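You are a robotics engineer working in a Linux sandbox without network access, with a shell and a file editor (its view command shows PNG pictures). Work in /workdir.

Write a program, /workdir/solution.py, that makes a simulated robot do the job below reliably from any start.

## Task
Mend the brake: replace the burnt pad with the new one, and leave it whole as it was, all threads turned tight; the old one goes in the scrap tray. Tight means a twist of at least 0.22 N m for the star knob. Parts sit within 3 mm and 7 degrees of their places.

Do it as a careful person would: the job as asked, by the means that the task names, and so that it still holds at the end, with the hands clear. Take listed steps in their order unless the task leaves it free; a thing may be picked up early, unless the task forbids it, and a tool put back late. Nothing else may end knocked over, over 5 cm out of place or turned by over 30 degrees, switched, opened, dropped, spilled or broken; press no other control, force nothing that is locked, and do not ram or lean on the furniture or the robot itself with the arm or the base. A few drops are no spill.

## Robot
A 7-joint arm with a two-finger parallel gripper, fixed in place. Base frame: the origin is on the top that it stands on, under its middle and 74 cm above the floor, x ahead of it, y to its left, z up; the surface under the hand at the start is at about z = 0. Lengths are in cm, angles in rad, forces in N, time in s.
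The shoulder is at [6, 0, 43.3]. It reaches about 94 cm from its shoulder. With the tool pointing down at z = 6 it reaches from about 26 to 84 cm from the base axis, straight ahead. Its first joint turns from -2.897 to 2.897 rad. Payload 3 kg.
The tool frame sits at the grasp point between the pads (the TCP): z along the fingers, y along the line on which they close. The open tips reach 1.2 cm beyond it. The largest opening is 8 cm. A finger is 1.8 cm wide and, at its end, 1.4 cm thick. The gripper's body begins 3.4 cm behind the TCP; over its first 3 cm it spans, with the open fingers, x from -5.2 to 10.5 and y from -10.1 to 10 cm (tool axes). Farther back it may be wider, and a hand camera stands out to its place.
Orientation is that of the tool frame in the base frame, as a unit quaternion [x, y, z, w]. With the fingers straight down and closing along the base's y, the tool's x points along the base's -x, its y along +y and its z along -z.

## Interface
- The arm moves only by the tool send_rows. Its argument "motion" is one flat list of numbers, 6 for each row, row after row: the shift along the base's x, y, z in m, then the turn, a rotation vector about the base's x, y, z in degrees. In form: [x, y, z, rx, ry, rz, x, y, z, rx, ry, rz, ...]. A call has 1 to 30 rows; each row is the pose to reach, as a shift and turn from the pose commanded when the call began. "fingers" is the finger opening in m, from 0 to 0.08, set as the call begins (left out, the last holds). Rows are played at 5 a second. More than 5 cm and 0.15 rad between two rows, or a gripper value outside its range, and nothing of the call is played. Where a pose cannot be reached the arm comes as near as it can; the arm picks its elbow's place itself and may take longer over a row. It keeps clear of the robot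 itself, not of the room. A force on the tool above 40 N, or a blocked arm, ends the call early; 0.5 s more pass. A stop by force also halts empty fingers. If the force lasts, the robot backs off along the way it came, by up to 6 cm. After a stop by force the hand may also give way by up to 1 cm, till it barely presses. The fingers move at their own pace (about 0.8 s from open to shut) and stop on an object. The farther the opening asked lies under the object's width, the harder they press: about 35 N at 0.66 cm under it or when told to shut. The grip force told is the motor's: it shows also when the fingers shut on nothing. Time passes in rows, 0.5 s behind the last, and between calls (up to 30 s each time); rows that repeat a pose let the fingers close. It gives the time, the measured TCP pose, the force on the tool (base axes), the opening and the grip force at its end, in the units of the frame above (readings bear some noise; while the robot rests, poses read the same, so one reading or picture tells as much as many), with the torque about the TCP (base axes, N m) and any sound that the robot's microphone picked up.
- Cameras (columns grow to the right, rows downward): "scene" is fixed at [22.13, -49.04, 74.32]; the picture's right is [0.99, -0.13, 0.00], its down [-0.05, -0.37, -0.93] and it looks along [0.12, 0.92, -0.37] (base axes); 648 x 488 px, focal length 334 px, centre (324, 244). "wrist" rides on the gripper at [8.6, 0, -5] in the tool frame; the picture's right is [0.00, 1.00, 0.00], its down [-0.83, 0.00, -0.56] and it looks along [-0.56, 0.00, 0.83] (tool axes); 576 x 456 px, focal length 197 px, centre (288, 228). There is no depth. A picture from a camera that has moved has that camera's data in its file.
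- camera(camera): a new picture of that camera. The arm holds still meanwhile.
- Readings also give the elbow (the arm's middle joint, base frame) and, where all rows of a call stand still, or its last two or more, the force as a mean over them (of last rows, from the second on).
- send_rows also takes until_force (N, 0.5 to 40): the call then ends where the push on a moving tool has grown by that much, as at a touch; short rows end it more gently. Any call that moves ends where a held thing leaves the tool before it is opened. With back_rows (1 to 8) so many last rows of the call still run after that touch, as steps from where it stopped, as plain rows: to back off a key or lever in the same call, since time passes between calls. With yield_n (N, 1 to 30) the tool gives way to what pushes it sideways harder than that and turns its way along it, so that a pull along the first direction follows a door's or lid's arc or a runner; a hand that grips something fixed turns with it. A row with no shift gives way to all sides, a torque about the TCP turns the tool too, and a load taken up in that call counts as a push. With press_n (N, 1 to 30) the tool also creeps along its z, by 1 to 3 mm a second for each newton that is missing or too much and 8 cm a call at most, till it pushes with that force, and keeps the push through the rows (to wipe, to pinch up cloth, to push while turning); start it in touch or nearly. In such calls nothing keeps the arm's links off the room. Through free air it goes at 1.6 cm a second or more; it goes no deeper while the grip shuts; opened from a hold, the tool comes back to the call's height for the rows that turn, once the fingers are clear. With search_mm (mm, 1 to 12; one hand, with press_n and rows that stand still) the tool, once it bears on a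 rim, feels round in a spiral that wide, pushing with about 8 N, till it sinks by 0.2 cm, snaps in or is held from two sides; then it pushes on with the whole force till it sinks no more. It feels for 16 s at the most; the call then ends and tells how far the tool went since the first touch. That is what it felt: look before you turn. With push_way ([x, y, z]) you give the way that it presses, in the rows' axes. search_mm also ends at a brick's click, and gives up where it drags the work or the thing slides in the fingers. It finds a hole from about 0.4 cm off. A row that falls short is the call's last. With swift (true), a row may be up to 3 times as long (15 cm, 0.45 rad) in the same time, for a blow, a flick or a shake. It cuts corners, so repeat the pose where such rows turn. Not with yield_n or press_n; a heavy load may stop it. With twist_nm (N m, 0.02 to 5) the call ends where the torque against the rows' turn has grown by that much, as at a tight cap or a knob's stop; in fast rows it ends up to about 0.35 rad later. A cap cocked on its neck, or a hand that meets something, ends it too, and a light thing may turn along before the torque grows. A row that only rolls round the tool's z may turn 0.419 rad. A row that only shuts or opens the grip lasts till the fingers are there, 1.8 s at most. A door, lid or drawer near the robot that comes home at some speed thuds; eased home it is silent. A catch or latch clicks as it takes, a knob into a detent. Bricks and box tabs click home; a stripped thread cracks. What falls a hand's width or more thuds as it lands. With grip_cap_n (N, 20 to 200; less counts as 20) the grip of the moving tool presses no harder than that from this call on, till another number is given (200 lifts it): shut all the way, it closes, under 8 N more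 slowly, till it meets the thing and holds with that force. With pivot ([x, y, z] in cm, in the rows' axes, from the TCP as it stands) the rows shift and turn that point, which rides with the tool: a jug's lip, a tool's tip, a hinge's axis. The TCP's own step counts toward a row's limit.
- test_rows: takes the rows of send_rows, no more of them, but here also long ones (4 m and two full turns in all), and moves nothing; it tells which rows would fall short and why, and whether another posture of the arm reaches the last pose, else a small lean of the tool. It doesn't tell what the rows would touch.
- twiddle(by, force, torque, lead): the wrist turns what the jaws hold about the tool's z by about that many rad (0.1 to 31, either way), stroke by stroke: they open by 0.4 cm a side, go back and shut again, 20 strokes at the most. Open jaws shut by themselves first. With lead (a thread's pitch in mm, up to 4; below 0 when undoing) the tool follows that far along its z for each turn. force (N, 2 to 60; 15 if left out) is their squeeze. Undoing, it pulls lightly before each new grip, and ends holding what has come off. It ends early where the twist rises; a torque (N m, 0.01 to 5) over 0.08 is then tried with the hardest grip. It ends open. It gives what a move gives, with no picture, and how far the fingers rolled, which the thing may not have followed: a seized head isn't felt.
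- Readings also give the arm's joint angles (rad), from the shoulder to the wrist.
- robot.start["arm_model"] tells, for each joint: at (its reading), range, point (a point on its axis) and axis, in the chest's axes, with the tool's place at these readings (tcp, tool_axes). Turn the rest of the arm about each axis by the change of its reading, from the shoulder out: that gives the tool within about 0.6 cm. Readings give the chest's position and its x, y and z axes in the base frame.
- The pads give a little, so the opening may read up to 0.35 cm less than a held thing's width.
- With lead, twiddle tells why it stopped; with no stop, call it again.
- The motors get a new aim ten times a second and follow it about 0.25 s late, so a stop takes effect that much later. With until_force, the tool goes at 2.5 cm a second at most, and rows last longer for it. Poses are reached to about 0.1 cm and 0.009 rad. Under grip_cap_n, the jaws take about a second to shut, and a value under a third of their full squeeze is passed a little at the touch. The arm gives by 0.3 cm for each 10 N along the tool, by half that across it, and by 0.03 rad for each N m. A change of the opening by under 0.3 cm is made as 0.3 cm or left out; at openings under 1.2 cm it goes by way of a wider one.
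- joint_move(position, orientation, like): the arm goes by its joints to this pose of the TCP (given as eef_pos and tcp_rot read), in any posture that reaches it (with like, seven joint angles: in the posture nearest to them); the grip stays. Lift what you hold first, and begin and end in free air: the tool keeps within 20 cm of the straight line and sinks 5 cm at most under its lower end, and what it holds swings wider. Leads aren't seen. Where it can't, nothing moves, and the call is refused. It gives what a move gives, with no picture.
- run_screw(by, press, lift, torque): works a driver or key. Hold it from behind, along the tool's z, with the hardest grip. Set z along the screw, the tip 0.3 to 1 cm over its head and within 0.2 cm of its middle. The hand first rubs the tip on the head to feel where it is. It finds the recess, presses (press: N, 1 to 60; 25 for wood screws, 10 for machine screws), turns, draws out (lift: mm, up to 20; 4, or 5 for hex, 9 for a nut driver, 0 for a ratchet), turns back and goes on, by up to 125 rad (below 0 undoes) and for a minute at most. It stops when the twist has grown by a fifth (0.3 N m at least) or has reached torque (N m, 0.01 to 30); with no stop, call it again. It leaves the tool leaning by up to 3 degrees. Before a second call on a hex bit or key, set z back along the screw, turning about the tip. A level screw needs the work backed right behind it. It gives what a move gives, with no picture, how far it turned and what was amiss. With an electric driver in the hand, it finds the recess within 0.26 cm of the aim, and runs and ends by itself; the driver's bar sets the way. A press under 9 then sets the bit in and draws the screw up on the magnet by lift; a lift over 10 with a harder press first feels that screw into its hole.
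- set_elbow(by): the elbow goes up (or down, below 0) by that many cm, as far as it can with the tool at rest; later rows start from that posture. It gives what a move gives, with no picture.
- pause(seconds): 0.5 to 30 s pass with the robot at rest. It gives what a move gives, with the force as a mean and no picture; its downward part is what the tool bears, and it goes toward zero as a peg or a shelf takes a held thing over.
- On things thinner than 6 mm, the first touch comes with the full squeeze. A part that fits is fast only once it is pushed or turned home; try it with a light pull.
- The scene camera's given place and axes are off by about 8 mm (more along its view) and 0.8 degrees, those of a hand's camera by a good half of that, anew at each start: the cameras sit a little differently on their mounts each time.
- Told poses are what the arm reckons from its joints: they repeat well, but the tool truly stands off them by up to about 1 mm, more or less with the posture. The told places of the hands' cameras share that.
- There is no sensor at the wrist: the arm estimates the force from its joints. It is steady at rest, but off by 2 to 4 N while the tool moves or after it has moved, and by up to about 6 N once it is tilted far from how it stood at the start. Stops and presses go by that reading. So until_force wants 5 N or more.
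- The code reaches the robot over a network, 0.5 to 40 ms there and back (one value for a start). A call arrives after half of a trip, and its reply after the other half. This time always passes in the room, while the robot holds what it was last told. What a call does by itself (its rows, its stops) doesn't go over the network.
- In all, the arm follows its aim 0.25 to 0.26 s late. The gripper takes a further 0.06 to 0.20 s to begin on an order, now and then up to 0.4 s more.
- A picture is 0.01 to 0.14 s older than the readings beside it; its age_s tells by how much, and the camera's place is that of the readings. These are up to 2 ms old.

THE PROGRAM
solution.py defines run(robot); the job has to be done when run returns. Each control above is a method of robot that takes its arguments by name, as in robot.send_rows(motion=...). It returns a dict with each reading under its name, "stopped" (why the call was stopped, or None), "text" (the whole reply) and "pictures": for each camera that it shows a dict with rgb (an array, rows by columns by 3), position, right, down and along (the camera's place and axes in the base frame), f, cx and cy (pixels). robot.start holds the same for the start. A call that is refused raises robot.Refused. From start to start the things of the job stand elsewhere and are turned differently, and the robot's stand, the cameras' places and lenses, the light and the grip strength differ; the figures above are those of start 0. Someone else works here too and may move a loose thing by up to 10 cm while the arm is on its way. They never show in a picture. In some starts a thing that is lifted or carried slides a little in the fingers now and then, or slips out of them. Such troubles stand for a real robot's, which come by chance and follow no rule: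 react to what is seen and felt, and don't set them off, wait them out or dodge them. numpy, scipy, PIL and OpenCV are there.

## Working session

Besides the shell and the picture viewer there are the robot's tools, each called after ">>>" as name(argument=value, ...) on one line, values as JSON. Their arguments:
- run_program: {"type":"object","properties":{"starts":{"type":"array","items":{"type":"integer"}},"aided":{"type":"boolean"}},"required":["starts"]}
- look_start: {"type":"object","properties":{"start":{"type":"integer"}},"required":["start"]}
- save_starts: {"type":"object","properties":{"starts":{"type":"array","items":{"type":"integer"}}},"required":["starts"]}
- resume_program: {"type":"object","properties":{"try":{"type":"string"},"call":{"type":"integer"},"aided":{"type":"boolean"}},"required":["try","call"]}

Start 0 reads:
time: 0.0
eef_pos: [41.98, 24.32, 34.95]
tcp_rot: [-0.001, 1.0, 0.0, 0.0]
contact_force: [0.0, 0.0, 0.0]
wrist_torque: [0.0, 0.0, 0.0]
gripper_width: 8.0
gripper_force: 0.1
joint angles: [0.562, -0.225, 0.033, 2.55, 0.01, 0.817, 0.586]
elbow: [6.72, 0.81, 75.9]
chest position: [0.01, -0.0, 43.31]
chest axes: [[1.0, 0.0004, 0.0], [-0.0004, 1.0, 0.0], [0.0, 0.0, 1.0]]
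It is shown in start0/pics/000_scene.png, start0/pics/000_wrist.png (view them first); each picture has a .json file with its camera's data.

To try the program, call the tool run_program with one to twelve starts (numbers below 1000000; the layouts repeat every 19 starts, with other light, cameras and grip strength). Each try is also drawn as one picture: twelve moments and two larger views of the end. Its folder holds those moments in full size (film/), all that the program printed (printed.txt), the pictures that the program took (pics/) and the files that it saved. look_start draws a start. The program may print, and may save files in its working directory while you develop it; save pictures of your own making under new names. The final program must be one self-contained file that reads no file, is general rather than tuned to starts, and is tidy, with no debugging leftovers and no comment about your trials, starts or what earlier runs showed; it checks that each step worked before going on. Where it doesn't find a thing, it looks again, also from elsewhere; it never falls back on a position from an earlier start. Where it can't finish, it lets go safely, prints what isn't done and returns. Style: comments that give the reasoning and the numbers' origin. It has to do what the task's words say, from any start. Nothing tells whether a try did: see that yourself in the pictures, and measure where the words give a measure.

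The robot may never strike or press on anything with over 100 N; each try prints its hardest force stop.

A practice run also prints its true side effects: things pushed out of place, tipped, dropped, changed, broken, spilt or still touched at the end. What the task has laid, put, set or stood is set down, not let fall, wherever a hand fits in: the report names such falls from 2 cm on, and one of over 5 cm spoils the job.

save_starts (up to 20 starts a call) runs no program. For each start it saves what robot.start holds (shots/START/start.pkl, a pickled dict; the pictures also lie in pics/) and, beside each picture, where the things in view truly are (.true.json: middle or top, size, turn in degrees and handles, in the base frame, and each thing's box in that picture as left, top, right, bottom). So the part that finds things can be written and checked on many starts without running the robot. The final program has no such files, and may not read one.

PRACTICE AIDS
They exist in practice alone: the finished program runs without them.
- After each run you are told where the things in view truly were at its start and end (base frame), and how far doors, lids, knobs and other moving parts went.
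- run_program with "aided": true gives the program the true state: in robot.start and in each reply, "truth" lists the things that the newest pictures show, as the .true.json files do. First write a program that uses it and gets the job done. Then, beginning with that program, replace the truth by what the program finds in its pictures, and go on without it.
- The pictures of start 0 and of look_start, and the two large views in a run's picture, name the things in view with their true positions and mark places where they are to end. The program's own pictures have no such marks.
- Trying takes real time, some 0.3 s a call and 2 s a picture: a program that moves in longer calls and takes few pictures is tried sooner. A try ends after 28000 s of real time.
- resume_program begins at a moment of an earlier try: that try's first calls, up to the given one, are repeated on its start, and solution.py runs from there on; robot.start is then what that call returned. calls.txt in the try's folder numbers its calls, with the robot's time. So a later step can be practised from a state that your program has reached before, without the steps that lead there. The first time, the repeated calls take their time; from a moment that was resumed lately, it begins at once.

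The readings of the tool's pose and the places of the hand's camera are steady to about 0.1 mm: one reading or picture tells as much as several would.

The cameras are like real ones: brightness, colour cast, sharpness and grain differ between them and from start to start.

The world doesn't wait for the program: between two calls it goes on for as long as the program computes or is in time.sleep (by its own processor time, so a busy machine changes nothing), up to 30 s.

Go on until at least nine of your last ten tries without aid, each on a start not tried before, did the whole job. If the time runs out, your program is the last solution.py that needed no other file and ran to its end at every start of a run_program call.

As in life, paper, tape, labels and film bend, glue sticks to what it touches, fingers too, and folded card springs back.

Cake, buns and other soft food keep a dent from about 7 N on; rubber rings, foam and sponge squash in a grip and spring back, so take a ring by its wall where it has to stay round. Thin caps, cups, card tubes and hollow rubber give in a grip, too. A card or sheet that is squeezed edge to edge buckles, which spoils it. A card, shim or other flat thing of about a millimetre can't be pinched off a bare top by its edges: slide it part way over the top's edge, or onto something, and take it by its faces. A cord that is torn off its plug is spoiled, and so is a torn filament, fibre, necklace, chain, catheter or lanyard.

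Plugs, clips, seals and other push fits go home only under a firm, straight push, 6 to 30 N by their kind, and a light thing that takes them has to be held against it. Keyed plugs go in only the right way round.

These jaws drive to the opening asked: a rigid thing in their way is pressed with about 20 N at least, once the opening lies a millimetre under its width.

```bash
cd /workdir; ls -laR . | head -50; cat start0/pics/*.json
```

```text
.:
total 16
drwxr-xr-x  4 agent agent 4096 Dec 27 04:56 .
drwxr-xr-x 22 root  root  4096 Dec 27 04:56 ..
drwxr-xr-x  2 agent agent 4096 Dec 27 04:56 pics
drwxr-xr-x  3 agent agent 4096 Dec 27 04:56 start0

./pics:
total 8
drwxr-xr-x 2 agent agent 4096 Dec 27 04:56 .
drwxr-xr-x 4 agent agent 4096 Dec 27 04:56 ..

./start0:
total 12
drwxr-xr-x 3 agent agent 4096 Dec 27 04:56 .
drwxr-xr-x 4 agent agent 4096 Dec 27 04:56 ..
drwxr-xr-x 2 agent agent 4096 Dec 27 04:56 pics

./start0/pics:
total 860
drwxr-xr-x 2 agent agent   4096 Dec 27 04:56 .
drwxr-xr-x 3 agent agent   4096 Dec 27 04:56 ..
-rw-r--r-- 1 agent agent    194 Jan  1  1970 000_scene.json
-rw-r--r-- 1 agent agent 510362 Jan  1  1970 000_scene.png
-rw-r--r-- 1 agent agent    190 Jan  1  1970 000_wrist.json
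-rw-r--r-- 1 agent agent 348406 Jan  1  1970 000_wrist.png
{"position": [22.13, -49.04, 74.32], "right": [0.9918, -0.1278, 0.0], "down": [-0.0477, -0.3699, -0.9278], "along": [0.1186, 0.9202, -0.373], "f": 334.2, "cx": 324.0, "cy": 244.0, "age_s": 0.04}{"position": [33.39, 24.28, 39.92], "right": [-0.0, 1.0, -0.001], "down": [0.8267, 0.0005, 0.5625], "along": [0.5625, -0.0008, -0.8267], "f": 197.0, "cx": 288.0, "cy": 228.0, "age_s": 0.026}
```

View /workdir/start0/pics/000_scene.png

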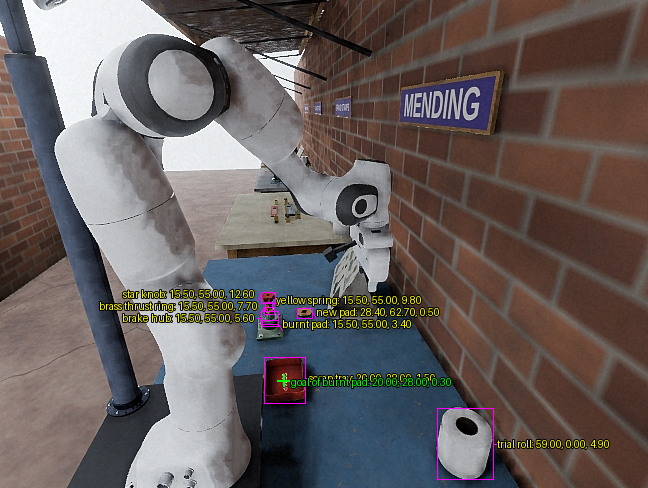

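View /workdir/start0/pics/000_wrist.png

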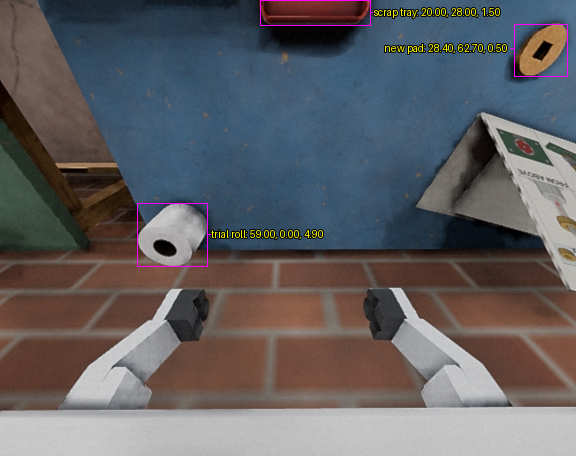

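>>> save_starts(starts=[0,1,2,3,4,5,6,7,8,9,10,11,12,13,14,15,16,17,18])

```text
shots/0: start.pkl, pics/000_scene.true.json, pics/000_wrist.true.json
shots/1: start.pkl, pics/000_scene.true.json, pics/000_wrist.true.json
shots/2: start.pkl, pics/000_scene.true.json, pics/000_wrist.true.json
shots/3: start.pkl, pics/000_scene.true.json, pics/000_wrist.true.json
shots/4: start.pkl, pics/000_scene.true.json, pics/000_wrist.true.json
shots/5: start.pkl, pics/000_scene.true.json, pics/000_wrist.true.json
shots/6: start.pkl, pics/000_scene.true.json, pics/000_wrist.true.json
shots/7: start.pkl, pics/000_scene.true.json, pics/000_wrist.true.json
shots/8: start.pkl, pics/000_scene.true.json, pics/000_wrist.true.json
shots/9: start.pkl, pics/000_scene.true.json, pics/000_wrist.true.json
shots/10: start.pkl, pics/000_scene.true.json, pics/000_wrist.true.json
shots/11: start.pkl, pics/000_scene.true.json, pics/000_wrist.true.json
shots/12: start.pkl, pics/000_scene.true.json, pics/000_wrist.true.json
shots/13: start.pkl, pics/000_scene.true.json, pics/000_wrist.true.json
shots/14: start.pkl, pics/000_scene.true.json, pics/000_wrist.true.json
shots/15: start.pkl, pics/000_scene.true.json, pics/000_wrist.true.json
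shots/16: start.pkl, pics/000_scene.true.json, pics/000_wrist.true.json
shots/17: start.pkl, pics/000_scene.true.json, pics/000_wrist.true.json
shots/18: start.pkl, pics/000_scene.true.json, pics/000_wrist.true.json
```

>>> look_start(start=1)

```text
time: 0.0
eef_pos: [25.91, 32.72, 42.2]
tcp_rot: [0.0, 1.0, 0.0, 0.0]
contact_force: [0.0, 0.0, 0.0]
wrist_torque: [0.0, 0.0, 0.0]
gripper_width: 8.0
gripper_force: 0.1
joint angles: [1.009, -0.499, 0.016, 2.595, 0.009, 1.045, 1.018]
elbow: [1.69, -6.61, 75.0]
chest position: [0.0, -0.0, 43.29]
chest axes: [[1.0, 0.0004, 0.0], [-0.0004, 1.0, 0.0], [0.0, 0.0, 1.0]]
pictures: runs/002_start1/pics/000_scene.png, runs/002_start1/pics/000_wrist.png
```

```bash
cd /workdir; ls -R shots/0; cat shots/0/pics/*.true.json; python3 -c "
import pickle
d=pickle.load(open('shots/0/start.pkl','rb'))
for k,v in d.items():
    if k!='pictures': print(k,':',v)
print({k:{a:(b if a!='rgb' else b.shape) for a,b in v.items()} for k,v in d['pictures'].items()})
"; nproc; free -g; python3 -V; pip list 2>/dev/null
```

```text
shots/0:
pics
start.pkl

shots/0/pics:
000_scene.json
000_scene.png
000_scene.true.json
000_wrist.json
000_wrist.png
000_wrist.true.json
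{"time_s": 0.0, "things": [{"name": "new pad", "centre": [28.4, 62.7, 0.5], "size": [5.8, 5.8, 0.9], "yaw": 165.0, "tilt": 0, "foot_top_z": [0.0, 0.9], "box": [297, 308, 312, 318]}, {"name": "brake hub", "centre": [15.5, 55.0, 5.6], "size": [5.8, 5.8, 3.4], "yaw": -90.0, "tilt": 0, "foot_top_z": [3.9, 7.3], "box": [261, 311, 278, 324]}, {"name": "brass thrust ring", "centre": [15.5, 55.0, 7.7], "size": [3.2, 3.2, 0.9], "yaw": -90.0, "tilt": 0, "foot_top_z": [7.3, 8.2], "box": [264, 307, 274, 314]}, {"name": "yellow spring", "centre": [15.5, 55.0, 9.8], "size": [2.4, 2.4, 3.2], "yaw": -90.0, "tilt": 0, "foot_top_z": [8.2, 11.4], "box": [265, 302, 272, 311]}, {"name": "star knob", "centre": [15.5, 55.0, 12.6], "size": [4.8, 4.8, 2.5], "yaw": -90.0, "tilt": 0, "foot_top_z": [11.4, 13.9], "box": [261, 292, 275, 303]}, {"name": "burnt pad", "centre": [15.5, 55.0, 3.4], "size": [5.8, 5.8, 0.9], "yaw": -90.0, "tilt": 0, "foot_top_z": [3.0, 3.9], "box": [262, 320, 278, 326]}, {"name": "scrap tray", "top": [20.0, 28.0, 0.3], "size": [12.8, 9.8], "yaw": 90.0}, {"name": "scrap tray", "centre": [20.0, 28.0, 1.5], "size": [14.0, 11.0, 3.0], "yaw": -90.0, "tilt": 0, "foot_top_z": [0.0, 3.0], "box": [264, 357, 305, 403]}, {"name": "trial roll", "centre": [59.0, 0.0, 4.9], "size": [10.4, 10.4, 9.8], "yaw": -60.0, "tilt": 0, "foot_top_z": [0.0, 9.8], "box": [437, 408, 493, 479]}]}{"time_s": 0.0, "things": [{"name": "new pad", "centre": [28.4, 62.7, 0.5], "size": [5.8, 5.8, 0.9], "yaw": 165.0, "tilt": 0, "foot_top_z": [0.0, 0.9], "box": [514, 24, 567, 76]}, {"name": "brake hub", "centre": [15.5, 55.0, 5.6], "size": [5.8, 5.8, 3.4], "yaw": -90.0, "tilt": 0, "foot_top_z": [3.9, 7.3]}, {"name": "brass thrust ring", "centre": [15.5, 55.0, 7.7], "size": [3.2, 3.2, 0.9], "yaw": -90.0, "tilt": 0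, "foot_top_z": [7.3, 8.2]}, {"name": "yellow spring", "centre": [15.5, 55.0, 9.8], "size": [2.4, 2.4, 3.2], "yaw": -90.0, "tilt": 0, "foot_top_z": [8.2, 11.4]}, {"name": "star knob", "centre": [15.5, 55.0, 12.6], "size": [4.8, 4.8, 2.5], "yaw": -90.0, "tilt": 0, "foot_top_z": [11.4, 13.9]}, {"name": "burnt pad", "centre": [15.5, 55.0, 3.4], "size": [5.8, 5.8, 0.9], "yaw": -90.0, "tilt": 0, "foot_top_z": [3.0, 3.9]}, {"name": "scrap tray", "top": [20.0, 28.0, 0.3], "size": [12.8, 9.8], "yaw": 90.0}, {"name": "scrap tray", "centre": [20.0, 28.0, 1.5], "size": [14.0, 11.0, 3.0], "yaw": -90.0, "tilt": 0, "foot_top_z": [0.0, 3.0], "box": [260, 0, 370, 25]}, {"name": "trial roll", "centre": [59.0, 0.0, 4.9], "size": [10.4, 10.4, 9.8], "yaw": -60.0, "tilt": 0, "foot_top_z": [0.0, 9.8], "box": [137, 203, 207, 266]}]}stopped : None
text : time: 0.0
eef_pos: [41.98, 24.32, 34.95]
tcp_rot: [-0.001, 1.0, 0.0, 0.0]
contact_force: [0.0, 0.0, 0.0]
wrist_torque: [0.0, 0.0, 0.0]
gripper_width: 8.0
gripper_force: 0.1
joint angles: [0.562, -0.225, 0.033, 2.55, 0.01, 0.817, 0.586]
elbow: [6.72, 0.81, 75.9]
chest position: [0.01, -0.0, 43.31]
chest axes: [[1.0, 0.0004, 0.0], [-0.0004, 1.0, 0.0], [0.0, 0.0, 1.0]]
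time : 0.0
eef_pos : [41.98, 24.32, 34.95]
tcp_rot : [-0.001, 1.0, 0.0, 0.0]
contact_force : [0.0, 0.0, 0.0]
wrist_torque : [0.0, 0.0, 0.0]
gripper_width : 8.0
gripper_force : 0.1
joint angles : [0.562, -0.225, 0.033, 2.55, 0.01, 0.817, 0.586]
elbow : [6.72, 0.81, 75.9]
chest position : [0.01, -0.0, 43.31]
chest axes : [[1.0, 0.0004, 0.0], [-0.0004, 1.0, 0.0], [0.0, 0.0, 1.0]]
arm_model : {'at': [0.56147, -0.22462, 0.03281, 2.5501, 0.0096, 0.81629, 0.58608], 'range': [[-2.86234, 2.86234], [-1.72788, 1.72788], [-2.86234, 2.86234], [0.10472, 3.03687], [-2.86234, 2.86234], [-0.57596, 3.12414], [-3.64774, 2.07694]], 'point': [[6.0, 0.0, 0.0], [6.0, 0.0, 0.0], [0.04, -3.75, 30.81], [6.7, 0.76, 32.65], [34.66, 19.44, 12.35], [34.66, 19.44, 12.35], [41.99, 24.31, 1.65]], 'axis': [[0.0, 0.0, 1.0], [-0.5324, 0.8465, 0.0], [-0.1886, -0.1186, 0.9749], [-0.5591, 0.8291, -0.0073], [0.6068, 0.4032, -0.685], [-0.5536, 0.8328, -0.0002], [0.0, -0.0003, -1.0]], 'slides': [False, False, False, False, False, False, False], 'tcp': [41.99, 24.3, -8.35], 'tool_axes': [[-1.0, -0.0006, 0.0], [-0.0006, 1.0, -0.0003], [0.0, -0.0003, -1.0]]}
{'scene': {'position': array([ 22.13, -49.04,  74.32]), 'right': array([ 0.9918, -0.1278,  0.    ]), 'down': array([-0.0477, -0.3699, -0.9278]), 'along': array([ 0.1186,  0.9202, -0.373 ]), 'f': 334.2, 'cx': 324.0, 'cy': 244.0, 'age_s': 0.04, 'rgb': (488, 648, 3)}, 'wrist': {'position': array([33.39, 24.28, 39.92]), 'right': array([-0.   ,  1.   , -0.001]), 'down': array([8.267e-01, 5.000e-04, 5.625e-01]), 'along': array([ 5.625e-01, -8.000e-04, -8.267e-01]), 'f': 197.0, 'cx': 288.0, 'cy': 228.0, 'age_s': 0.026, 'rgb': (456, 576, 3)}}
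2
               total        used        free      shared  buff/cache   available
Mem:               3           0           3           0           0           3
Swap:              0           0           0
Python 3.13.15
```

View /workdir/runs/002_start1/pics/000_scene.png

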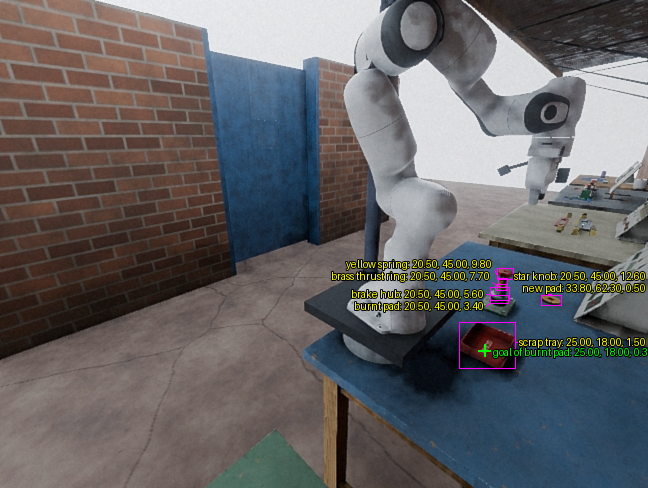

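View /workdir/runs/002_start1/pics/000_wrist.png

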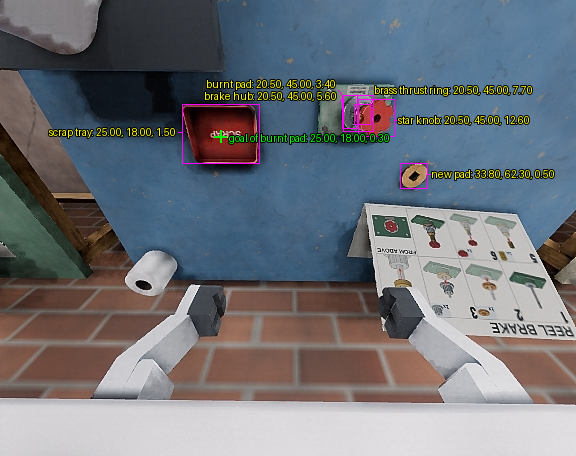

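```bash
cd /workdir; cat > ov.py <<'E'
import pickle,json,numpy as np,cv2
W=[];S=[]
for s in range(19):
    d=pickle.load(open(f'shots/{s}/start.pkl','rb'))
    t=json.load(open(f'shots/{s}/pics/000_scene.true.json'))['things']+json.load(open(f'shots/{s}/pics/000_wrist.true.json'))['things']
    print('---',s,d['eef_pos'],d['tcp_rot'],d['pictures']['scene']['position'],d['pictures']['scene']['f'],d['pictures']['wrist']['f'],d['pictures']['wrist']['rgb'].shape, d['chest position'])
    seen=set()
    for x in t:
        if 'centre' in x and x['name'] not in seen:
            seen.add(x['name'])
            print('   ',x['name'],x['centre'],x['size'],x['yaw'],x['foot_top_z'])
    W.append(d['pictures']['wrist']['rgb']);S.append(d['pictures']['scene']['rgb'])
for nm,L in(('w',W),('s',S)):
    L=[cv2.resize(x,(L[0].shape[1],L[0].shape[0])) for x in L]
    L.append(L[0]*0)
    for k in range(0,20,10):
        pass
    M=np.vstack([np.hstack(L[i*4:i*4+4]) for i in range(5)])
    cv2.imwrite(f'/tmp/m_{nm}.jpg',M[:,:,::-1])
E
python3 ov.py
```

```text
--- 0 [41.98, 24.32, 34.95] [-0.001, 1.0, 0.0, 0.0] [ 22.13 -49.04  74.32] 334.2 197.0 (456, 576, 3) [0.01, -0.0, 43.31]
    new pad [28.4, 62.7, 0.5] [5.8, 5.8, 0.9] 165.0 [0.0, 0.9]
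    brake hub [15.5, 55.0, 5.6] [5.8, 5.8, 3.4] -90.0 [3.9, 7.3]
    brass thrust ring [15.5, 55.0, 7.7] [3.2, 3.2, 0.9] -90.0 [7.3, 8.2]
    yellow spring [15.5, 55.0, 9.8] [2.4, 2.4, 3.2] -90.0 [8.2, 11.4]
    star knob [15.5, 55.0, 12.6] [4.8, 4.8, 2.5] -90.0 [11.4, 13.9]
    burnt pad [15.5, 55.0, 3.4] [5.8, 5.8, 0.9] -90.0 [3.0, 3.9]
    scrap tray [20.0, 28.0, 1.5] [14.0, 11.0, 3.0] -90.0 [0.0, 3.0]
    trial roll [59.0, 0.0, 4.9] [10.4, 10.4, 9.8] -60.0 [0.0, 9.8]
--- 1 [25.91, 32.72, 42.2] [0.0, 1.0, 0.0, 0.0] [ 39.31 -64.3   58.35] 288.1 197.0 (456, 576, 3) [0.0, -0.0, 43.29]
    new pad [33.8, 62.3, 0.5] [5.8, 5.8, 0.9] 151.0 [0.0, 0.9]
    brake hub [20.5, 45.0, 5.6] [5.8, 5.8, 3.4] -90.0 [3.9, 7.3]
    brass thrust ring [20.5, 45.0, 7.7] [3.2, 3.2, 0.9] -90.0 [7.3, 8.2]
    yellow spring [20.5, 45.0, 9.8] [2.4, 2.4, 3.2] -90.0 [8.2, 11.4]
    star knob [20.5, 45.0, 12.6] [4.8, 4.8, 2.5] -90.0 [11.4, 13.9]
    burnt pad [20.5, 45.0, 3.4] [5.8, 5.8, 0.9] -90.0 [3.0, 3.9]
    scrap tray [25.0, 18.0, 1.5] [14.0, 11.0, 3.0] -90.0 [0.0, 3.0]
--- 2 [14.02, 54.02, 34.39] [0.0, 1.0, 0.0, 0.0] [ 39.96 -63.99  58.41] 315.9 197.0 (456, 576, 3) [0.01, 0.01, 43.3]
    new pad [18.9, 65.8, 0.5] [5.8, 5.8, 0.9] -72.0 [0.0, 0.9]
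    brake hub [20.5, 50.0, 5.6] [5.8, 5.8, 3.4] -90.0 [3.9, 7.3]
    brass thrust ring [20.5, 50.0, 7.7] [3.2, 3.2, 0.9] -90.0 [7.3, 8.2]
    yellow spring [20.5, 50.0, 9.8] [2.4, 2.4, 3.2] -90.0 [8.2, 11.4]
    star knob [20.5, 50.0, 12.6] [4.8, 4.8, 2.5] -90.0 [11.4, 13.9]
    burnt pad [20.5, 50.0, 3.4] [5.8, 5.8, 0.9] -90.0 [3.0, 3.9]
--- 3 [33.77, 29.39, 39.0] [-0.001, 1.0, 0.0, 0.0] [ 39.48 -49.19  74.28] 336.4 197.0 (456, 576, 3) [0.0, -0.01, 43.3]
    new pad [27.9, 44.3, 0.5] [5.8, 5.8, 0.9] 109.0 [0.0, 0.9]
    brake hub [10.5, 50.0, 5.6] [5.8, 5.8, 3.4] -90.0 [3.9, 7.3]
    brass thrust ring [10.5, 50.0, 7.7] [3.2, 3.2, 0.9] -90.0 [7.3, 8.2]
    yellow spring [10.5, 50.0, 9.8] [2.4, 2.4, 3.2] -90.0 [8.2, 11.4]
    star knob [10.5, 50.0, 12.6] [4.8, 4.8, 2.5] -90.0 [11.4, 13.9]
    burnt pad [10.5, 50.0, 3.4] [5.8, 5.8, 0.9] -90.0 [3.0, 3.9]
    scrap tray [15.0, 23.0, 1.5] [14.0, 11.0, 3.0] -90.0 [0.0, 3.0]
--- 4 [-13.38, 46.61, 38.52] [0.0, 1.0, 0.0, 0.0] [ 39.93 -49.04  74.29] 328.6 197.0 (456, 576, 3) [0.0, 0.02, 43.3]
    new pad [24.0, 73.7, 0.5] [5.8, 5.8, 0.9] -172.0 [0.0, 0.9]
    brake hub [20.5, 55.0, 5.6] [5.8, 5.8, 3.4] -90.0 [3.9, 7.3]
    brass thrust ring [20.5, 55.0, 7.7] [3.2, 3.2, 0.9] -90.0 [7.3, 8.2]
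    yellow spring [20.5, 55.0, 9.8] [2.4, 2.4, 3.2] -90.0 [8.2, 11.4]
    star knob [20.5, 55.0, 12.6] [4.8, 4.8, 2.5] -90.0 [11.4, 13.9]
    burnt pad [20.5, 55.0, 3.4] [5.8, 5.8, 0.9] -90.0 [3.0, 3.9]
--- 5 [39.48, 36.3, 40.57] [-0.001, 1.0, 0.0, 0.0] [ 5.57 49.88 73.84] 291.5 197.0 (456, 576, 3) [-0.01, 0.01, 43.29]
    new pad [22.9, 65.1, 0.5] [5.8, 5.8, 0.9] 147.0 [0.0, 0.9]
    brake hub [20.5, 50.0, 5.6] [5.8, 5.8, 3.4] -90.0 [3.9, 7.3]
    brass thrust ring [20.5, 50.0, 7.7] [3.2, 3.2, 0.9] -90.0 [7.3, 8.2]
    yellow spring [20.5, 50.0, 9.8] [2.4, 2.4, 3.2] -90.0 [8.2, 11.4]
    star knob [20.5, 50.0, 12.6] [4.8, 4.8, 2.5] -90.0 [11.4, 13.9]
    burnt pad [20.5, 50.0, 3.4] [5.8, 5.8, 0.9] -90.0 [3.0, 3.9]
    scrap tray [25.0, 23.0, 1.5] [14.0, 11.0, 3.0] -90.0 [0.0, 3.0]
--- 6 [29.23, -41.57, 33.65] [-0.001, 1.0, 0.0, -0.001] [  5.41 -64.42  57.94] 322.7 197.0 (456, 576, 3) [-0.01, -0.0, 43.33]
    new pad [27.1, -46.0, 0.5] [5.8, 5.8, 0.9] -83.0 [0.0, 0.9]
    brake hub [31.5, -39.2, 5.6] [5.8, 5.8, 3.4] 135.0 [3.9, 7.3]
    brass thrust ring [31.5, -39.2, 7.7] [3.2, 3.2, 0.9] 135.0 [7.3, 8.2]
    yellow spring [31.5, -39.2, 9.8] [2.4, 2.4, 3.2] 135.0 [8.2, 11.4]
    star knob [31.5, -39.2, 12.6] [4.8, 4.8, 2.5] 135.0 [11.4, 13.9]
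    burnt pad [31.5, -39.2, 3.4] [5.8, 5.8, 0.9] 135.0 [3.0, 3.9]
    scrap tray [9.2, -23.3, 1.5] [14.0, 11.0, 3.0] 135.0 [0.0, 3.0]
    leaflet [17.4, -75.0, 13.3] [42.0, 19.3, 26.5] 137.0 [0.0, 26.5]
--- 7 [47.14, 0.4, 32.66] [0.0, 1.0, 0.0, -0.001] [22.37 64.29 58.04] 322.7 197.0 (456, 576, 3) [0.0, -0.0, 43.29]
    new pad [49.6, 45.4, 0.5] [5.8, 5.8, 0.9] 165.0 [0.0, 0.9]
    brake hub [46.3, 24.4, 5.6] [5.8, 5.8, 3.4] -135.0 [3.9, 7.3]
    brass thrust ring [46.3, 24.4, 7.7] [3.2, 3.2, 0.9] -135.0 [7.3, 8.2]
    yellow spring [46.3, 24.4, 9.8] [2.4, 2.4, 3.2] -135.0 [8.2, 11.4]
    star knob [46.3, 24.4, 12.6] [4.8, 4.8, 2.5] -135.0 [11.4, 13.9]
    burnt pad [46.3, 24.4, 3.4] [5.8, 5.8, 0.9] -135.0 [3.0, 3.9]
    scrap tray [30.4, 2.1, 1.5] [14.0, 11.0, 3.0] -135.0 [0.0, 3.0]
--- 8 [-8.04, 41.52, 41.78] [0.0, 1.0, 0.0, 0.0] [ 39.67 -49.11  58.28] 246.5 197.0 (456, 576, 3) [-0.0, -0.02, 43.32]
    new pad [15.6, 68.4, 0.5] [5.8, 5.8, 0.9] -23.0 [0.0, 0.9]
    brake hub [20.5, 55.0, 5.6] [5.8, 5.8, 3.4] -90.0 [3.9, 7.3]
    brass thrust ring [20.5, 55.0, 7.7] [3.2, 3.2, 0.9] -90.0 [7.3, 8.2]
    yellow spring [20.5, 55.0, 9.8] [2.4, 2.4, 3.2] -90.0 [8.2, 11.4]
    star knob [20.5, 55.0, 12.6] [4.8, 4.8, 2.5] -90.0 [11.4, 13.9]
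    burnt pad [20.5, 55.0, 3.4] [5.8, 5.8, 0.9] -90.0 [3.0, 3.9]
--- 9 [-10.88, 47.35, 41.86] [-0.003, 1.0, 0.0, -0.001] [ 39.18 -49.41  58.43] 269.6 197.0 (456, 576, 3) [-0.0, -0.0, 43.29]
    new pad [4.0, 70.1, 0.5] [5.8, 5.8, 0.9] -57.0 [0.0, 0.9]
    brake hub [20.5, 55.0, 5.6] [5.8, 5.8, 3.4] -90.0 [3.9, 7.3]
    brass thrust ring [20.5, 55.0, 7.7] [3.2, 3.2, 0.9] -90.0 [7.3, 8.2]
    yellow spring [20.5, 55.0, 9.8] [2.4, 2.4, 3.2] -90.0 [8.2, 11.4]
    star knob [20.5, 55.0, 12.6] [4.8, 4.8, 2.5] -90.0 [11.4, 13.9]
    burnt pad [20.5, 55.0, 3.4] [5.8, 5.8, 0.9] -90.0 [3.0, 3.9]
--- 10 [20.5, 37.59, 39.03] [0.0, 1.0, 0.0, 0.0] [ 40.28 -49.27  74.  ] 286.4 197.0 (456, 576, 3) [-0.01, 0.0, 43.29]
    new pad [18.5, 71.7, 0.5] [5.8, 5.8, 0.9] 33.0 [0.0, 0.9]
    brake hub [20.5, 50.0, 5.6] [5.8, 5.8, 3.4] -90.0 [3.9, 7.3]
    brass thrust ring [20.5, 50.0, 7.7] [3.2, 3.2, 0.9] -90.0 [7.3, 8.2]
    yellow spring [20.5, 50.0, 9.8] [2.4, 2.4, 3.2] -90.0 [8.2, 11.4]
    star knob [20.5, 50.0, 12.6] [4.8, 4.8, 2.5] -90.0 [11.4, 13.9]
    burnt pad [20.5, 50.0, 3.4] [5.8, 5.8, 0.9] -90.0 [3.0, 3.9]
    scrap tray [25.0, 23.0, 1.5] [14.0, 11.0, 3.0] -90.0 [0.0, 3.0]
--- 11 [46.08, -1.94, 39.7] [-0.001, 1.0, 0.0, 0.0] [39.59 49.13 58.29] 251.4 197.0 (456, 576, 3) [-0.01, 0.0, 43.29]
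    new pad [66.9, -4.5, 0.5] [5.8, 5.8, 0.9] -175.0 [0.0, 0.9]
    brake hub [45.0, -10.5, 5.6] [5.8, 5.8, 3.4] -180.0 [3.9, 7.3]
    brass thrust ring [45.0, -10.5, 7.7] [3.2, 3.2, 0.9] -180.0 [7.3, 8.2]
    yellow spring [45.0, -10.5, 9.8] [2.4, 2.4, 3.2] -180.0 [8.2, 11.4]
    star knob [45.0, -10.5, 12.6] [4.8, 4.8, 2.5] -180.0 [11.4, 13.9]
    burnt pad [45.0, -10.5, 3.4] [5.8, 5.8, 0.9] -180.0 [3.0, 3.9]
--- 12 [-3.01, 42.16, 37.8] [0.0, 1.0, 0.0, 0.0] [ 39.9  -63.96  58.58] 262.1 197.0 (456, 576, 3) [0.0, 0.0, 43.28]
    new pad [29.9, 48.6, 0.5] [5.8, 5.8, 0.9] 122.0 [0.0, 0.9]
    brake hub [10.5, 50.0, 5.6] [5.8, 5.8, 3.4] -90.0 [3.9, 7.3]
    brass thrust ring [10.5, 50.0, 7.7] [3.2, 3.2, 0.9] -90.0 [7.3, 8.2]
    yellow spring [10.5, 50.0, 9.8] [2.4, 2.4, 3.2] -90.0 [8.2, 11.4]
    star knob [10.5, 50.0, 12.6] [4.8, 4.8, 2.5] -90.0 [11.4, 13.9]
    burnt pad [10.5, 50.0, 3.4] [5.8, 5.8, 0.9] -90.0 [3.0, 3.9]
--- 13 [42.44, -23.56, 36.01] [-0.002, 1.0, 0.0, 0.002] [21.87 64.13 58.13] 331.5 197.0 (456, 576, 3) [0.01, 0.01, 43.3]
    new pad [54.1, -9.8, 0.5] [5.8, 5.8, 0.9] -31.0 [0.0, 0.9]
    brake hub [55.0, -20.5, 5.6] [5.8, 5.8, 3.4] -180.0 [3.9, 7.3]
    brass thrust ring [55.0, -20.5, 7.7] [3.2, 3.2, 0.9] -180.0 [7.3, 8.2]
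    yellow spring [55.0, -20.5, 9.8] [2.4, 2.4, 3.2] -180.0 [8.2, 11.4]
    star knob [55.0, -20.5, 12.6] [4.8, 4.8, 2.5] -180.0 [11.4, 13.9]
    burnt pad [55.0, -20.5, 3.4] [5.8, 5.8, 0.9] -180.0 [3.0, 3.9]
    scrap tray [28.0, -25.0, 1.5] [14.0, 11.0, 3.0] 180.0 [0.0, 3.0]
--- 14 [48.03, 6.83, 32.7] [0.001, 1.0, 0.0, 0.0] [ 39.69 -64.34  73.94] 249.3 197.0 (456, 576, 3) [0.0, -0.0, 43.28]
    new pad [30.4, 18.6, 0.5] [5.8, 5.8, 0.9] -138.0 [0.0, 0.9]
    brake hub [55.0, 15.5, 5.6] [5.8, 5.8, 3.4] 0.0 [3.9, 7.3]
    brass thrust ring [55.0, 15.5, 7.7] [3.2, 3.2, 0.9] 0.0 [7.3, 8.2]
    yellow spring [55.0, 15.5, 9.8] [2.4, 2.4, 3.2] 0.0 [8.2, 11.4]
    star knob [55.0, 15.5, 12.6] [4.8, 4.8, 2.5] 0.0 [11.4, 13.9]
    burnt pad [55.0, 15.5, 3.4] [5.8, 5.8, 0.9] 0.0 [3.0, 3.9]
--- 15 [4.49, 48.52, 41.97] [0.0, 1.0, 0.001, 0.0] [ 40.05 -49.04  58.31] 283.1 197.0 (456, 576, 3) [-0.0, 0.01, 43.31]
    new pad [23.5, 52.3, 0.5] [5.8, 5.8, 0.9] -3.0 [0.0, 0.9]
    brake hub [10.5, 55.0, 5.6] [5.8, 5.8, 3.4] -90.0 [3.9, 7.3]
    brass thrust ring [10.5, 55.0, 7.7] [3.2, 3.2, 0.9] -90.0 [7.3, 8.2]
    yellow spring [10.5, 55.0, 9.8] [2.4, 2.4, 3.2] -90.0 [8.2, 11.4]
    star knob [10.5, 55.0, 12.6] [4.8, 4.8, 2.5] -90.0 [11.4, 13.9]
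--- 16 [16.2, 37.79, 40.24] [0.0, 1.0, 0.0, 0.0] [ 39.74 -49.1   74.24] 336.6 197.0 (456, 576, 3) [-0.01, 0.02, 43.32]
    new pad [19.2, 68.4, 0.5] [5.8, 5.8, 0.9] -7.0 [0.0, 0.9]
    brake hub [15.5, 55.0, 5.6] [5.8, 5.8, 3.4] -90.0 [3.9, 7.3]
    brass thrust ring [15.5, 55.0, 7.7] [3.2, 3.2, 0.9] -90.0 [7.3, 8.2]
    yellow spring [15.5, 55.0, 9.8] [2.4, 2.4, 3.2] -90.0 [8.2, 11.4]
    star knob [15.5, 55.0, 12.6] [4.8, 4.8, 2.5] -90.0 [11.4, 13.9]
    burnt pad [15.5, 55.0, 3.4] [5.8, 5.8, 0.9] -90.0 [3.0, 3.9]
    scrap tray [20.0, 28.0, 1.5] [14.0, 11.0, 3.0] -90.0 [0.0, 3.0]
--- 17 [27.72, 39.61, 37.9] [0.0, 1.0, 0.0, 0.0] [  5.66 -49.58  74.02] 276.9 197.0 (456, 576, 3) [0.0, 0.01, 43.3]
    new pad [68.9, 33.1, 0.5] [5.8, 5.8, 0.9] -164.0 [0.0, 0.9]
    brake hub [39.2, 24.4, 5.6] [5.8, 5.8, 3.4] -135.0 [3.9, 7.3]
    brass thrust ring [39.2, 24.4, 7.7] [3.2, 3.2, 0.9] -135.0 [7.3, 8.2]
    yellow spring [39.2, 24.4, 9.8] [2.4, 2.4, 3.2] -135.0 [8.2, 11.4]
    star knob [39.2, 24.4, 12.6] [4.8, 4.8, 2.5] -135.0 [11.4, 13.9]
    burnt pad [39.2, 24.4, 3.4] [5.8, 5.8, 0.9] -135.0 [3.0, 3.9]
--- 18 [-0.63, 38.21, 40.44] [-0.001, 1.0, 0.001, -0.001] [ 40.28 -64.02  74.48] 246.5 197.0 (456, 576, 3) [0.01, 0.0, 43.32]
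    new pad [27.2, 73.1, 0.5] [5.8, 5.8, 0.9] -112.0 [0.0, 0.9]
    brake hub [15.5, 55.0, 5.6] [5.8, 5.8, 3.4] -90.0 [3.9, 7.3]
    brass thrust ring [15.5, 55.0, 7.7] [3.2, 3.2, 0.9] -90.0 [7.3, 8.2]
    yellow spring [15.5, 55.0, 9.8] [2.4, 2.4, 3.2] -90.0 [8.2, 11.4]
    star knob [15.5, 55.0, 12.6] [4.8, 4.8, 2.5] -90.0 [11.4, 13.9]
    burnt pad [15.5, 55.0, 3.4] [5.8, 5.8, 0.9] -90.0 [3.0, 3.9]
```

View /tmp/m_w.jpg

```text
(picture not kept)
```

View /tmp/m_s.jpg

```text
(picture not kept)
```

```bash
cd /workdir; mkdir -p dev; cat > dev/lib0.py <<'E'
import numpy as np, json
from scipy.spatial.transform import Rotation as Rot
DOWN=np.diag([-1.,1,-1])
def tool_R(yaw,pitch=0.):
    return Rot.from_euler('z',yaw).as_matrix()@Rot.from_euler('y',pitch).as_matrix()@DOWN
class A:
    def __init__(s,robot):
        s.r=robot; s.last=robot.start; s.sync()
    def sync(s):
        s.p=np.array(s.last['eef_pos'],float); s.R=Rot.from_quat(s.last['tcp_rot']).as_matrix()
    def go(s,p,R=None,step=4.0,hold=1,show=False,**kw):
        p=np.array(p,float); R=s.R if R is None else R
        d=p-s.p; rv=Rot.from_matrix(R@s.R.T).as_rotvec()
        n=int(max(1,np.ceil(np.linalg.norm(d)/step),np.ceil(np.linalg.norm(rv)/0.14)))
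        if n+hold>30:
            s.go(s.p+d/2,Rot.from_rotvec(rv/2).as_matrix()@s.R,step,0,**kw)
            return s.go(p,R,step,hold,show,**kw)
        rows=[np.r_[d/100*min(k,n)/n,np.degrees(rv)*min(k,n)/n] for k in range(1,n+1+hold)]
        s.last=s.r.send_rows(motion=[float(x) for x in np.ravel(rows)],**kw)
        if s.last['stopped']: s.sync()
        else: s.p=p;s.R=R
        if show: print(s.last['text'])
        else: print('go',np.round(p,2),'->',s.last['eef_pos'],s.last['contact_force'],s.last['gripper_width'],s.last['stopped'])
        return s.last
    def pic(s,name='wrist'):
        r=s.r.camera(camera=name); return r
def thing(r,name):
    for t in r['truth']:
        if t['name']==name and 'centre' in t: return t
E
cat > dev/e1.py <<'E'
def run(robot):
    a=A(robot)
    print(robot.start['truth'])
    b=np.array(thing(robot.start,'brake hub')['centre'])
    a.go([b[0]-5,b[1]-5,35],tool_R(np.radians(-45+45)),show=True)
    print(a.last.keys(), a.last['pictures'].keys())
    yaw=np.radians(45)
    u=np.array([np.cos(yaw),np.sin(yaw),0])
    a.go([b[0],b[1],25],tool_R(yaw))
    r=a.pic(); print(r['text'], r.keys())
    a.go([b[0],b[1],17],tool_R(yaw))
    a.pic()
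    a.go(np.r_[b[:2],17]-u*6,tool_R(yaw))
    a.go(np.r_[b[:2],11]-u*6,tool_R(yaw))
    a.pic()
    a.go(np.r_[b[:2],11]-u*9,tool_R(yaw))
    a.go(np.r_[b[:2],5]-u*9,tool_R(yaw))
    a.pic()
    a.go(np.r_[b[:2],25]-u*9,tool_R(yaw))
    yaw=np.radians(-35)
    a.go([55,22,25],tool_R(yaw))
    a.pic()
    a.go([58,20,22],tool_R(yaw,-0.4))
    a.pic()
    a.pic('scene')
E
cat dev/lib0.py dev/e1.py > solution.py
```

```text
(no output)
```

>>> run_program(starts=[7], aided=true)

```text
start 7: the program ran to its end; ended at 16 s after 17 calls; force stops 0; side effects: none; picture: runs/003_start7/film.png
truly, at the start (base frame, cm): new pad middle [49.6, 45.4, 0.5], turned 165.0 degrees; brake hub middle [46.3, 24.4, 5.6], turned -135.0 degrees; brass thrust ring middle [46.3, 24.4, 7.7], turned -135.0 degrees; yellow spring middle [46.3, 24.4, 9.8], turned -135.0 degrees; star knob middle [46.3, 24.4, 12.6], turned -135.0 degrees; burnt pad middle [46.3, 24.4, 3.4], turned -135.0 degrees; scrap tray top [30.4, 2.1, 0.3], turned 45.0 degrees; scrap tray middle [30.4, 2.1, 1.5], turned -135.0 degrees
truly, at the end (base frame, cm): new pad middle [49.6, 45.4, 0.5], turned 165.0 degrees; brake hub middle [46.3, 24.4, 5.6], turned -135.0 degrees; brass thrust ring middle [46.3, 24.4, 7.7], turned -135.0 degrees; yellow spring middle [46.3, 24.4, 9.8], turned -135.0 degrees; star knob middle [46.3, 24.4, 12.6], turned -135.0 degrees; burnt pad middle [46.3, 24.4, 3.4], turned -135.0 degrees; scrap tray top [30.4, 2.1, 0.3], turned 45.0 degrees; leaflet middle [81.8, 21.8, 13.3], turned -148.0 degrees; scrap tray middle [30.4, 2.1, 1.5], turned -135.0 degrees
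[{'name': 'new pad', 'centre': [49.6, 45.4, 0.5], 'size': [5.8, 5.8, 0.9], 'yaw': 165.0, 'tilt': 0, 'foot_top_z': [0.0, 0.9]}, {'name': 'brake hub', 'centre': [46.3, 24.4, 5.6], 'size': [5.8, 5.8, 3.4], 'yaw': -135.0, 'tilt': 0, 'foot_top_z': [3.9, 7.3]}, {'name': 'brass thrust ring', 'centre': [46.3, 24.4, 7.7], 'size': [3.2, 3.2, 0.9], 'yaw': -135.0, 'tilt': 0, 'foot_top_z': [7.3, 8.2]}, {'name': 'yellow spring', 'centre': [46.3, 24.4, 9.8], 'size': [2.4, 2.4, 3.2], 'yaw': -135.0, 'tilt': 0, 'foot_top_z': [8.2, 11.4]}, {'name': 'star knob', 'centre': [46.3, 24.4, 12.6], 'size': [4.8, 4.8, 2.5], 'yaw': -135.0, 'tilt': 0, 'foot_top_z': [11.4, 13.9]}, {'name': 'burnt pad', 'centre': [46.3, 24.4, 3.4], 'size': [5.8, 5.8, 0.9], 'yaw': -135.0, 'tilt': 0, 'foot_top_z': [3.0, 3.9]}, {'name': 'scrap tray', 'top': [30.4, 2.1, 0.3], 'size': [12.8, 9.8], 'yaw': 45.0}, {'name': 'scrap tray', 'centre': [30.4, 2.1, 1.5], 'size': [14.0, 11.0, 3.0], 'yaw': -135.0, 'tilt': 0, 'foot_top_z': [0.0, 3.0]}]
time: 1.9
eef_pos: [41.24, 19.43, 35.01]
tcp_rot: [0.0, 1.0, -0.001, -0.001]
contact_force: [0.9, -1.1, 0.8]
wrist_torque: [0.16, -0.01, -0.03]
gripper_width: 8.02
gripper_force: 0.1
joint angles: [0.225, -0.337, 0.284, 2.644, 0.124, 0.827, 0.41]
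elbow: [2.6, 1.61, 75.69]
joints allow a turn about the tool's z of: [2.269, -4.887]
chest position: [0.0, -0.0, 43.29]
chest axes: [[1.0, 0.0001, 0.0], [-0.0001, 1.0, 0.0], [0.0, 0.0, 1.0]]
dict_keys(['stopped', 'text', 'time', 'eef_pos', 'tcp_rot', 'contact_force', 'wrist_torque', 'gripper_width', 'gripper_force', 'joint angles', 'elbow', "joints allow a turn about the tool's z of", 'chest position', 'chest axes', 'truth', 'pictures']) dict_keys([])
go [46.3 24.4 25. ] -> [46.25, 24.41, 24.97] [1.1, -1.1, -0.2] 8.02 None
taken dict_keys(['stopped', 'text', 'taken', 'truth', 'pictures'])
go [46.3 24.4 17. ] -> [46.29, 24.41, 16.98] [2.2, -2.3, 0.5] 8.02 None
go [42.06 20.16 17.  ] -> [42.06, 20.22, 16.99] [0.9, 0.1, 0.7] 8.02 None
go [42.06 20.16 11.  ] -> [42.08, 20.14, 10.98] [0.9, -1.2, 1.1] 8.02 None
go [39.94 18.04 11.  ] -> [39.93, 18.05, 11.0] [0.9, -1.0, 1.2] 8.02 None
go [39.94 18.04  5.  ] -> [39.96, 18.03, 4.99] [0.0, -1.5, 1.9] 8.02 None
go [39.94 18.04 25.  ] -> [39.89, 18.06, 24.97] [0.7, -1.9, 0.8] 8.02 None
go [55. 22. 25.] -> [55.0, 22.04, 24.95] [0.7, -2.5, 1.6] 8.02 None
go [58. 20. 22.] -> [58.0, 20.04, 22.03] [-1.2, -0.9, -0.1] 8.02 None
```

```bash
cd /workdir; ls runs/003_start7 runs/003_start7/pics; cat runs/003_start7/calls.txt | cut -c1-200; cat > dev/mont.py <<'E'
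import sys,cv2,numpy as np
# usage: mont.py out cols scale [crop x0,y0,x1,y1] files
out=sys.argv[1];cols=int(sys.argv[2]);sc=float(sys.argv[3]);fs=sys.argv[4:]
crop=None
if ',' in fs[0]: crop=list(map(int,fs[0].split(',')));fs=fs[1:]
L=[]
for f in fs:
    im=cv2.imread(f)
    if crop: im=im[crop[1]:crop[3],crop[0]:crop[2]]
    im=cv2.resize(im,None,fx=sc,fy=sc,interpolation=cv2.INTER_CUBIC)
    if L: im=cv2.resize(im,L[0].shape[1::-1])
    cv2.putText(im,'/'.join(f.replace('/pics','').split('/')[-2:])[:-4],(3,12),0,0.4,(0,255,255),1)
    L.append(im)
while len(L)%cols: L.append(L[0]*0)
cv2.imwrite(out,np.vstack([np.hstack(L[i:i+cols]) for i in range(0,len(L),cols)]))
E
python3 dev/mont.py /tmp/a.png 2 1.5 $(ls runs/003_start7/pics/*wrist.png | tail -6)
```

```text
runs/003_start7:
calls.txt
film
film.png
pics
printed.txt
solution.py

runs/003_start7/pics:
000_scene.json
000_scene.png
000_wrist.json
000_wrist.png
003_wrist.json
003_wrist.png
006_wrist.json
006_wrist.png
009_wrist.json
009_wrist.png
012_wrist.json
012_wrist.png
016_wrist.json
016_wrist.png
018_wrist.json
018_wrist.png
019_scene.json
019_scene.png
1 1.9 s send_rows
2 3.9 s send_rows
3 3.9 s camera
4 5.1 s send_rows
5 5.1 s camera
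6 6.3 s send_rows
7 7.5 s send_rows
8 7.5 s camera
9 8.4 s send_rows
10 9.6 s send_rows
11 9.6 s camera
12 11.4 s send_rows
13 14.1 s send_rows
14 14.2 s camera
15 15.5 s send_rows
16 15.6 s camera
17 15.6 s camera
```

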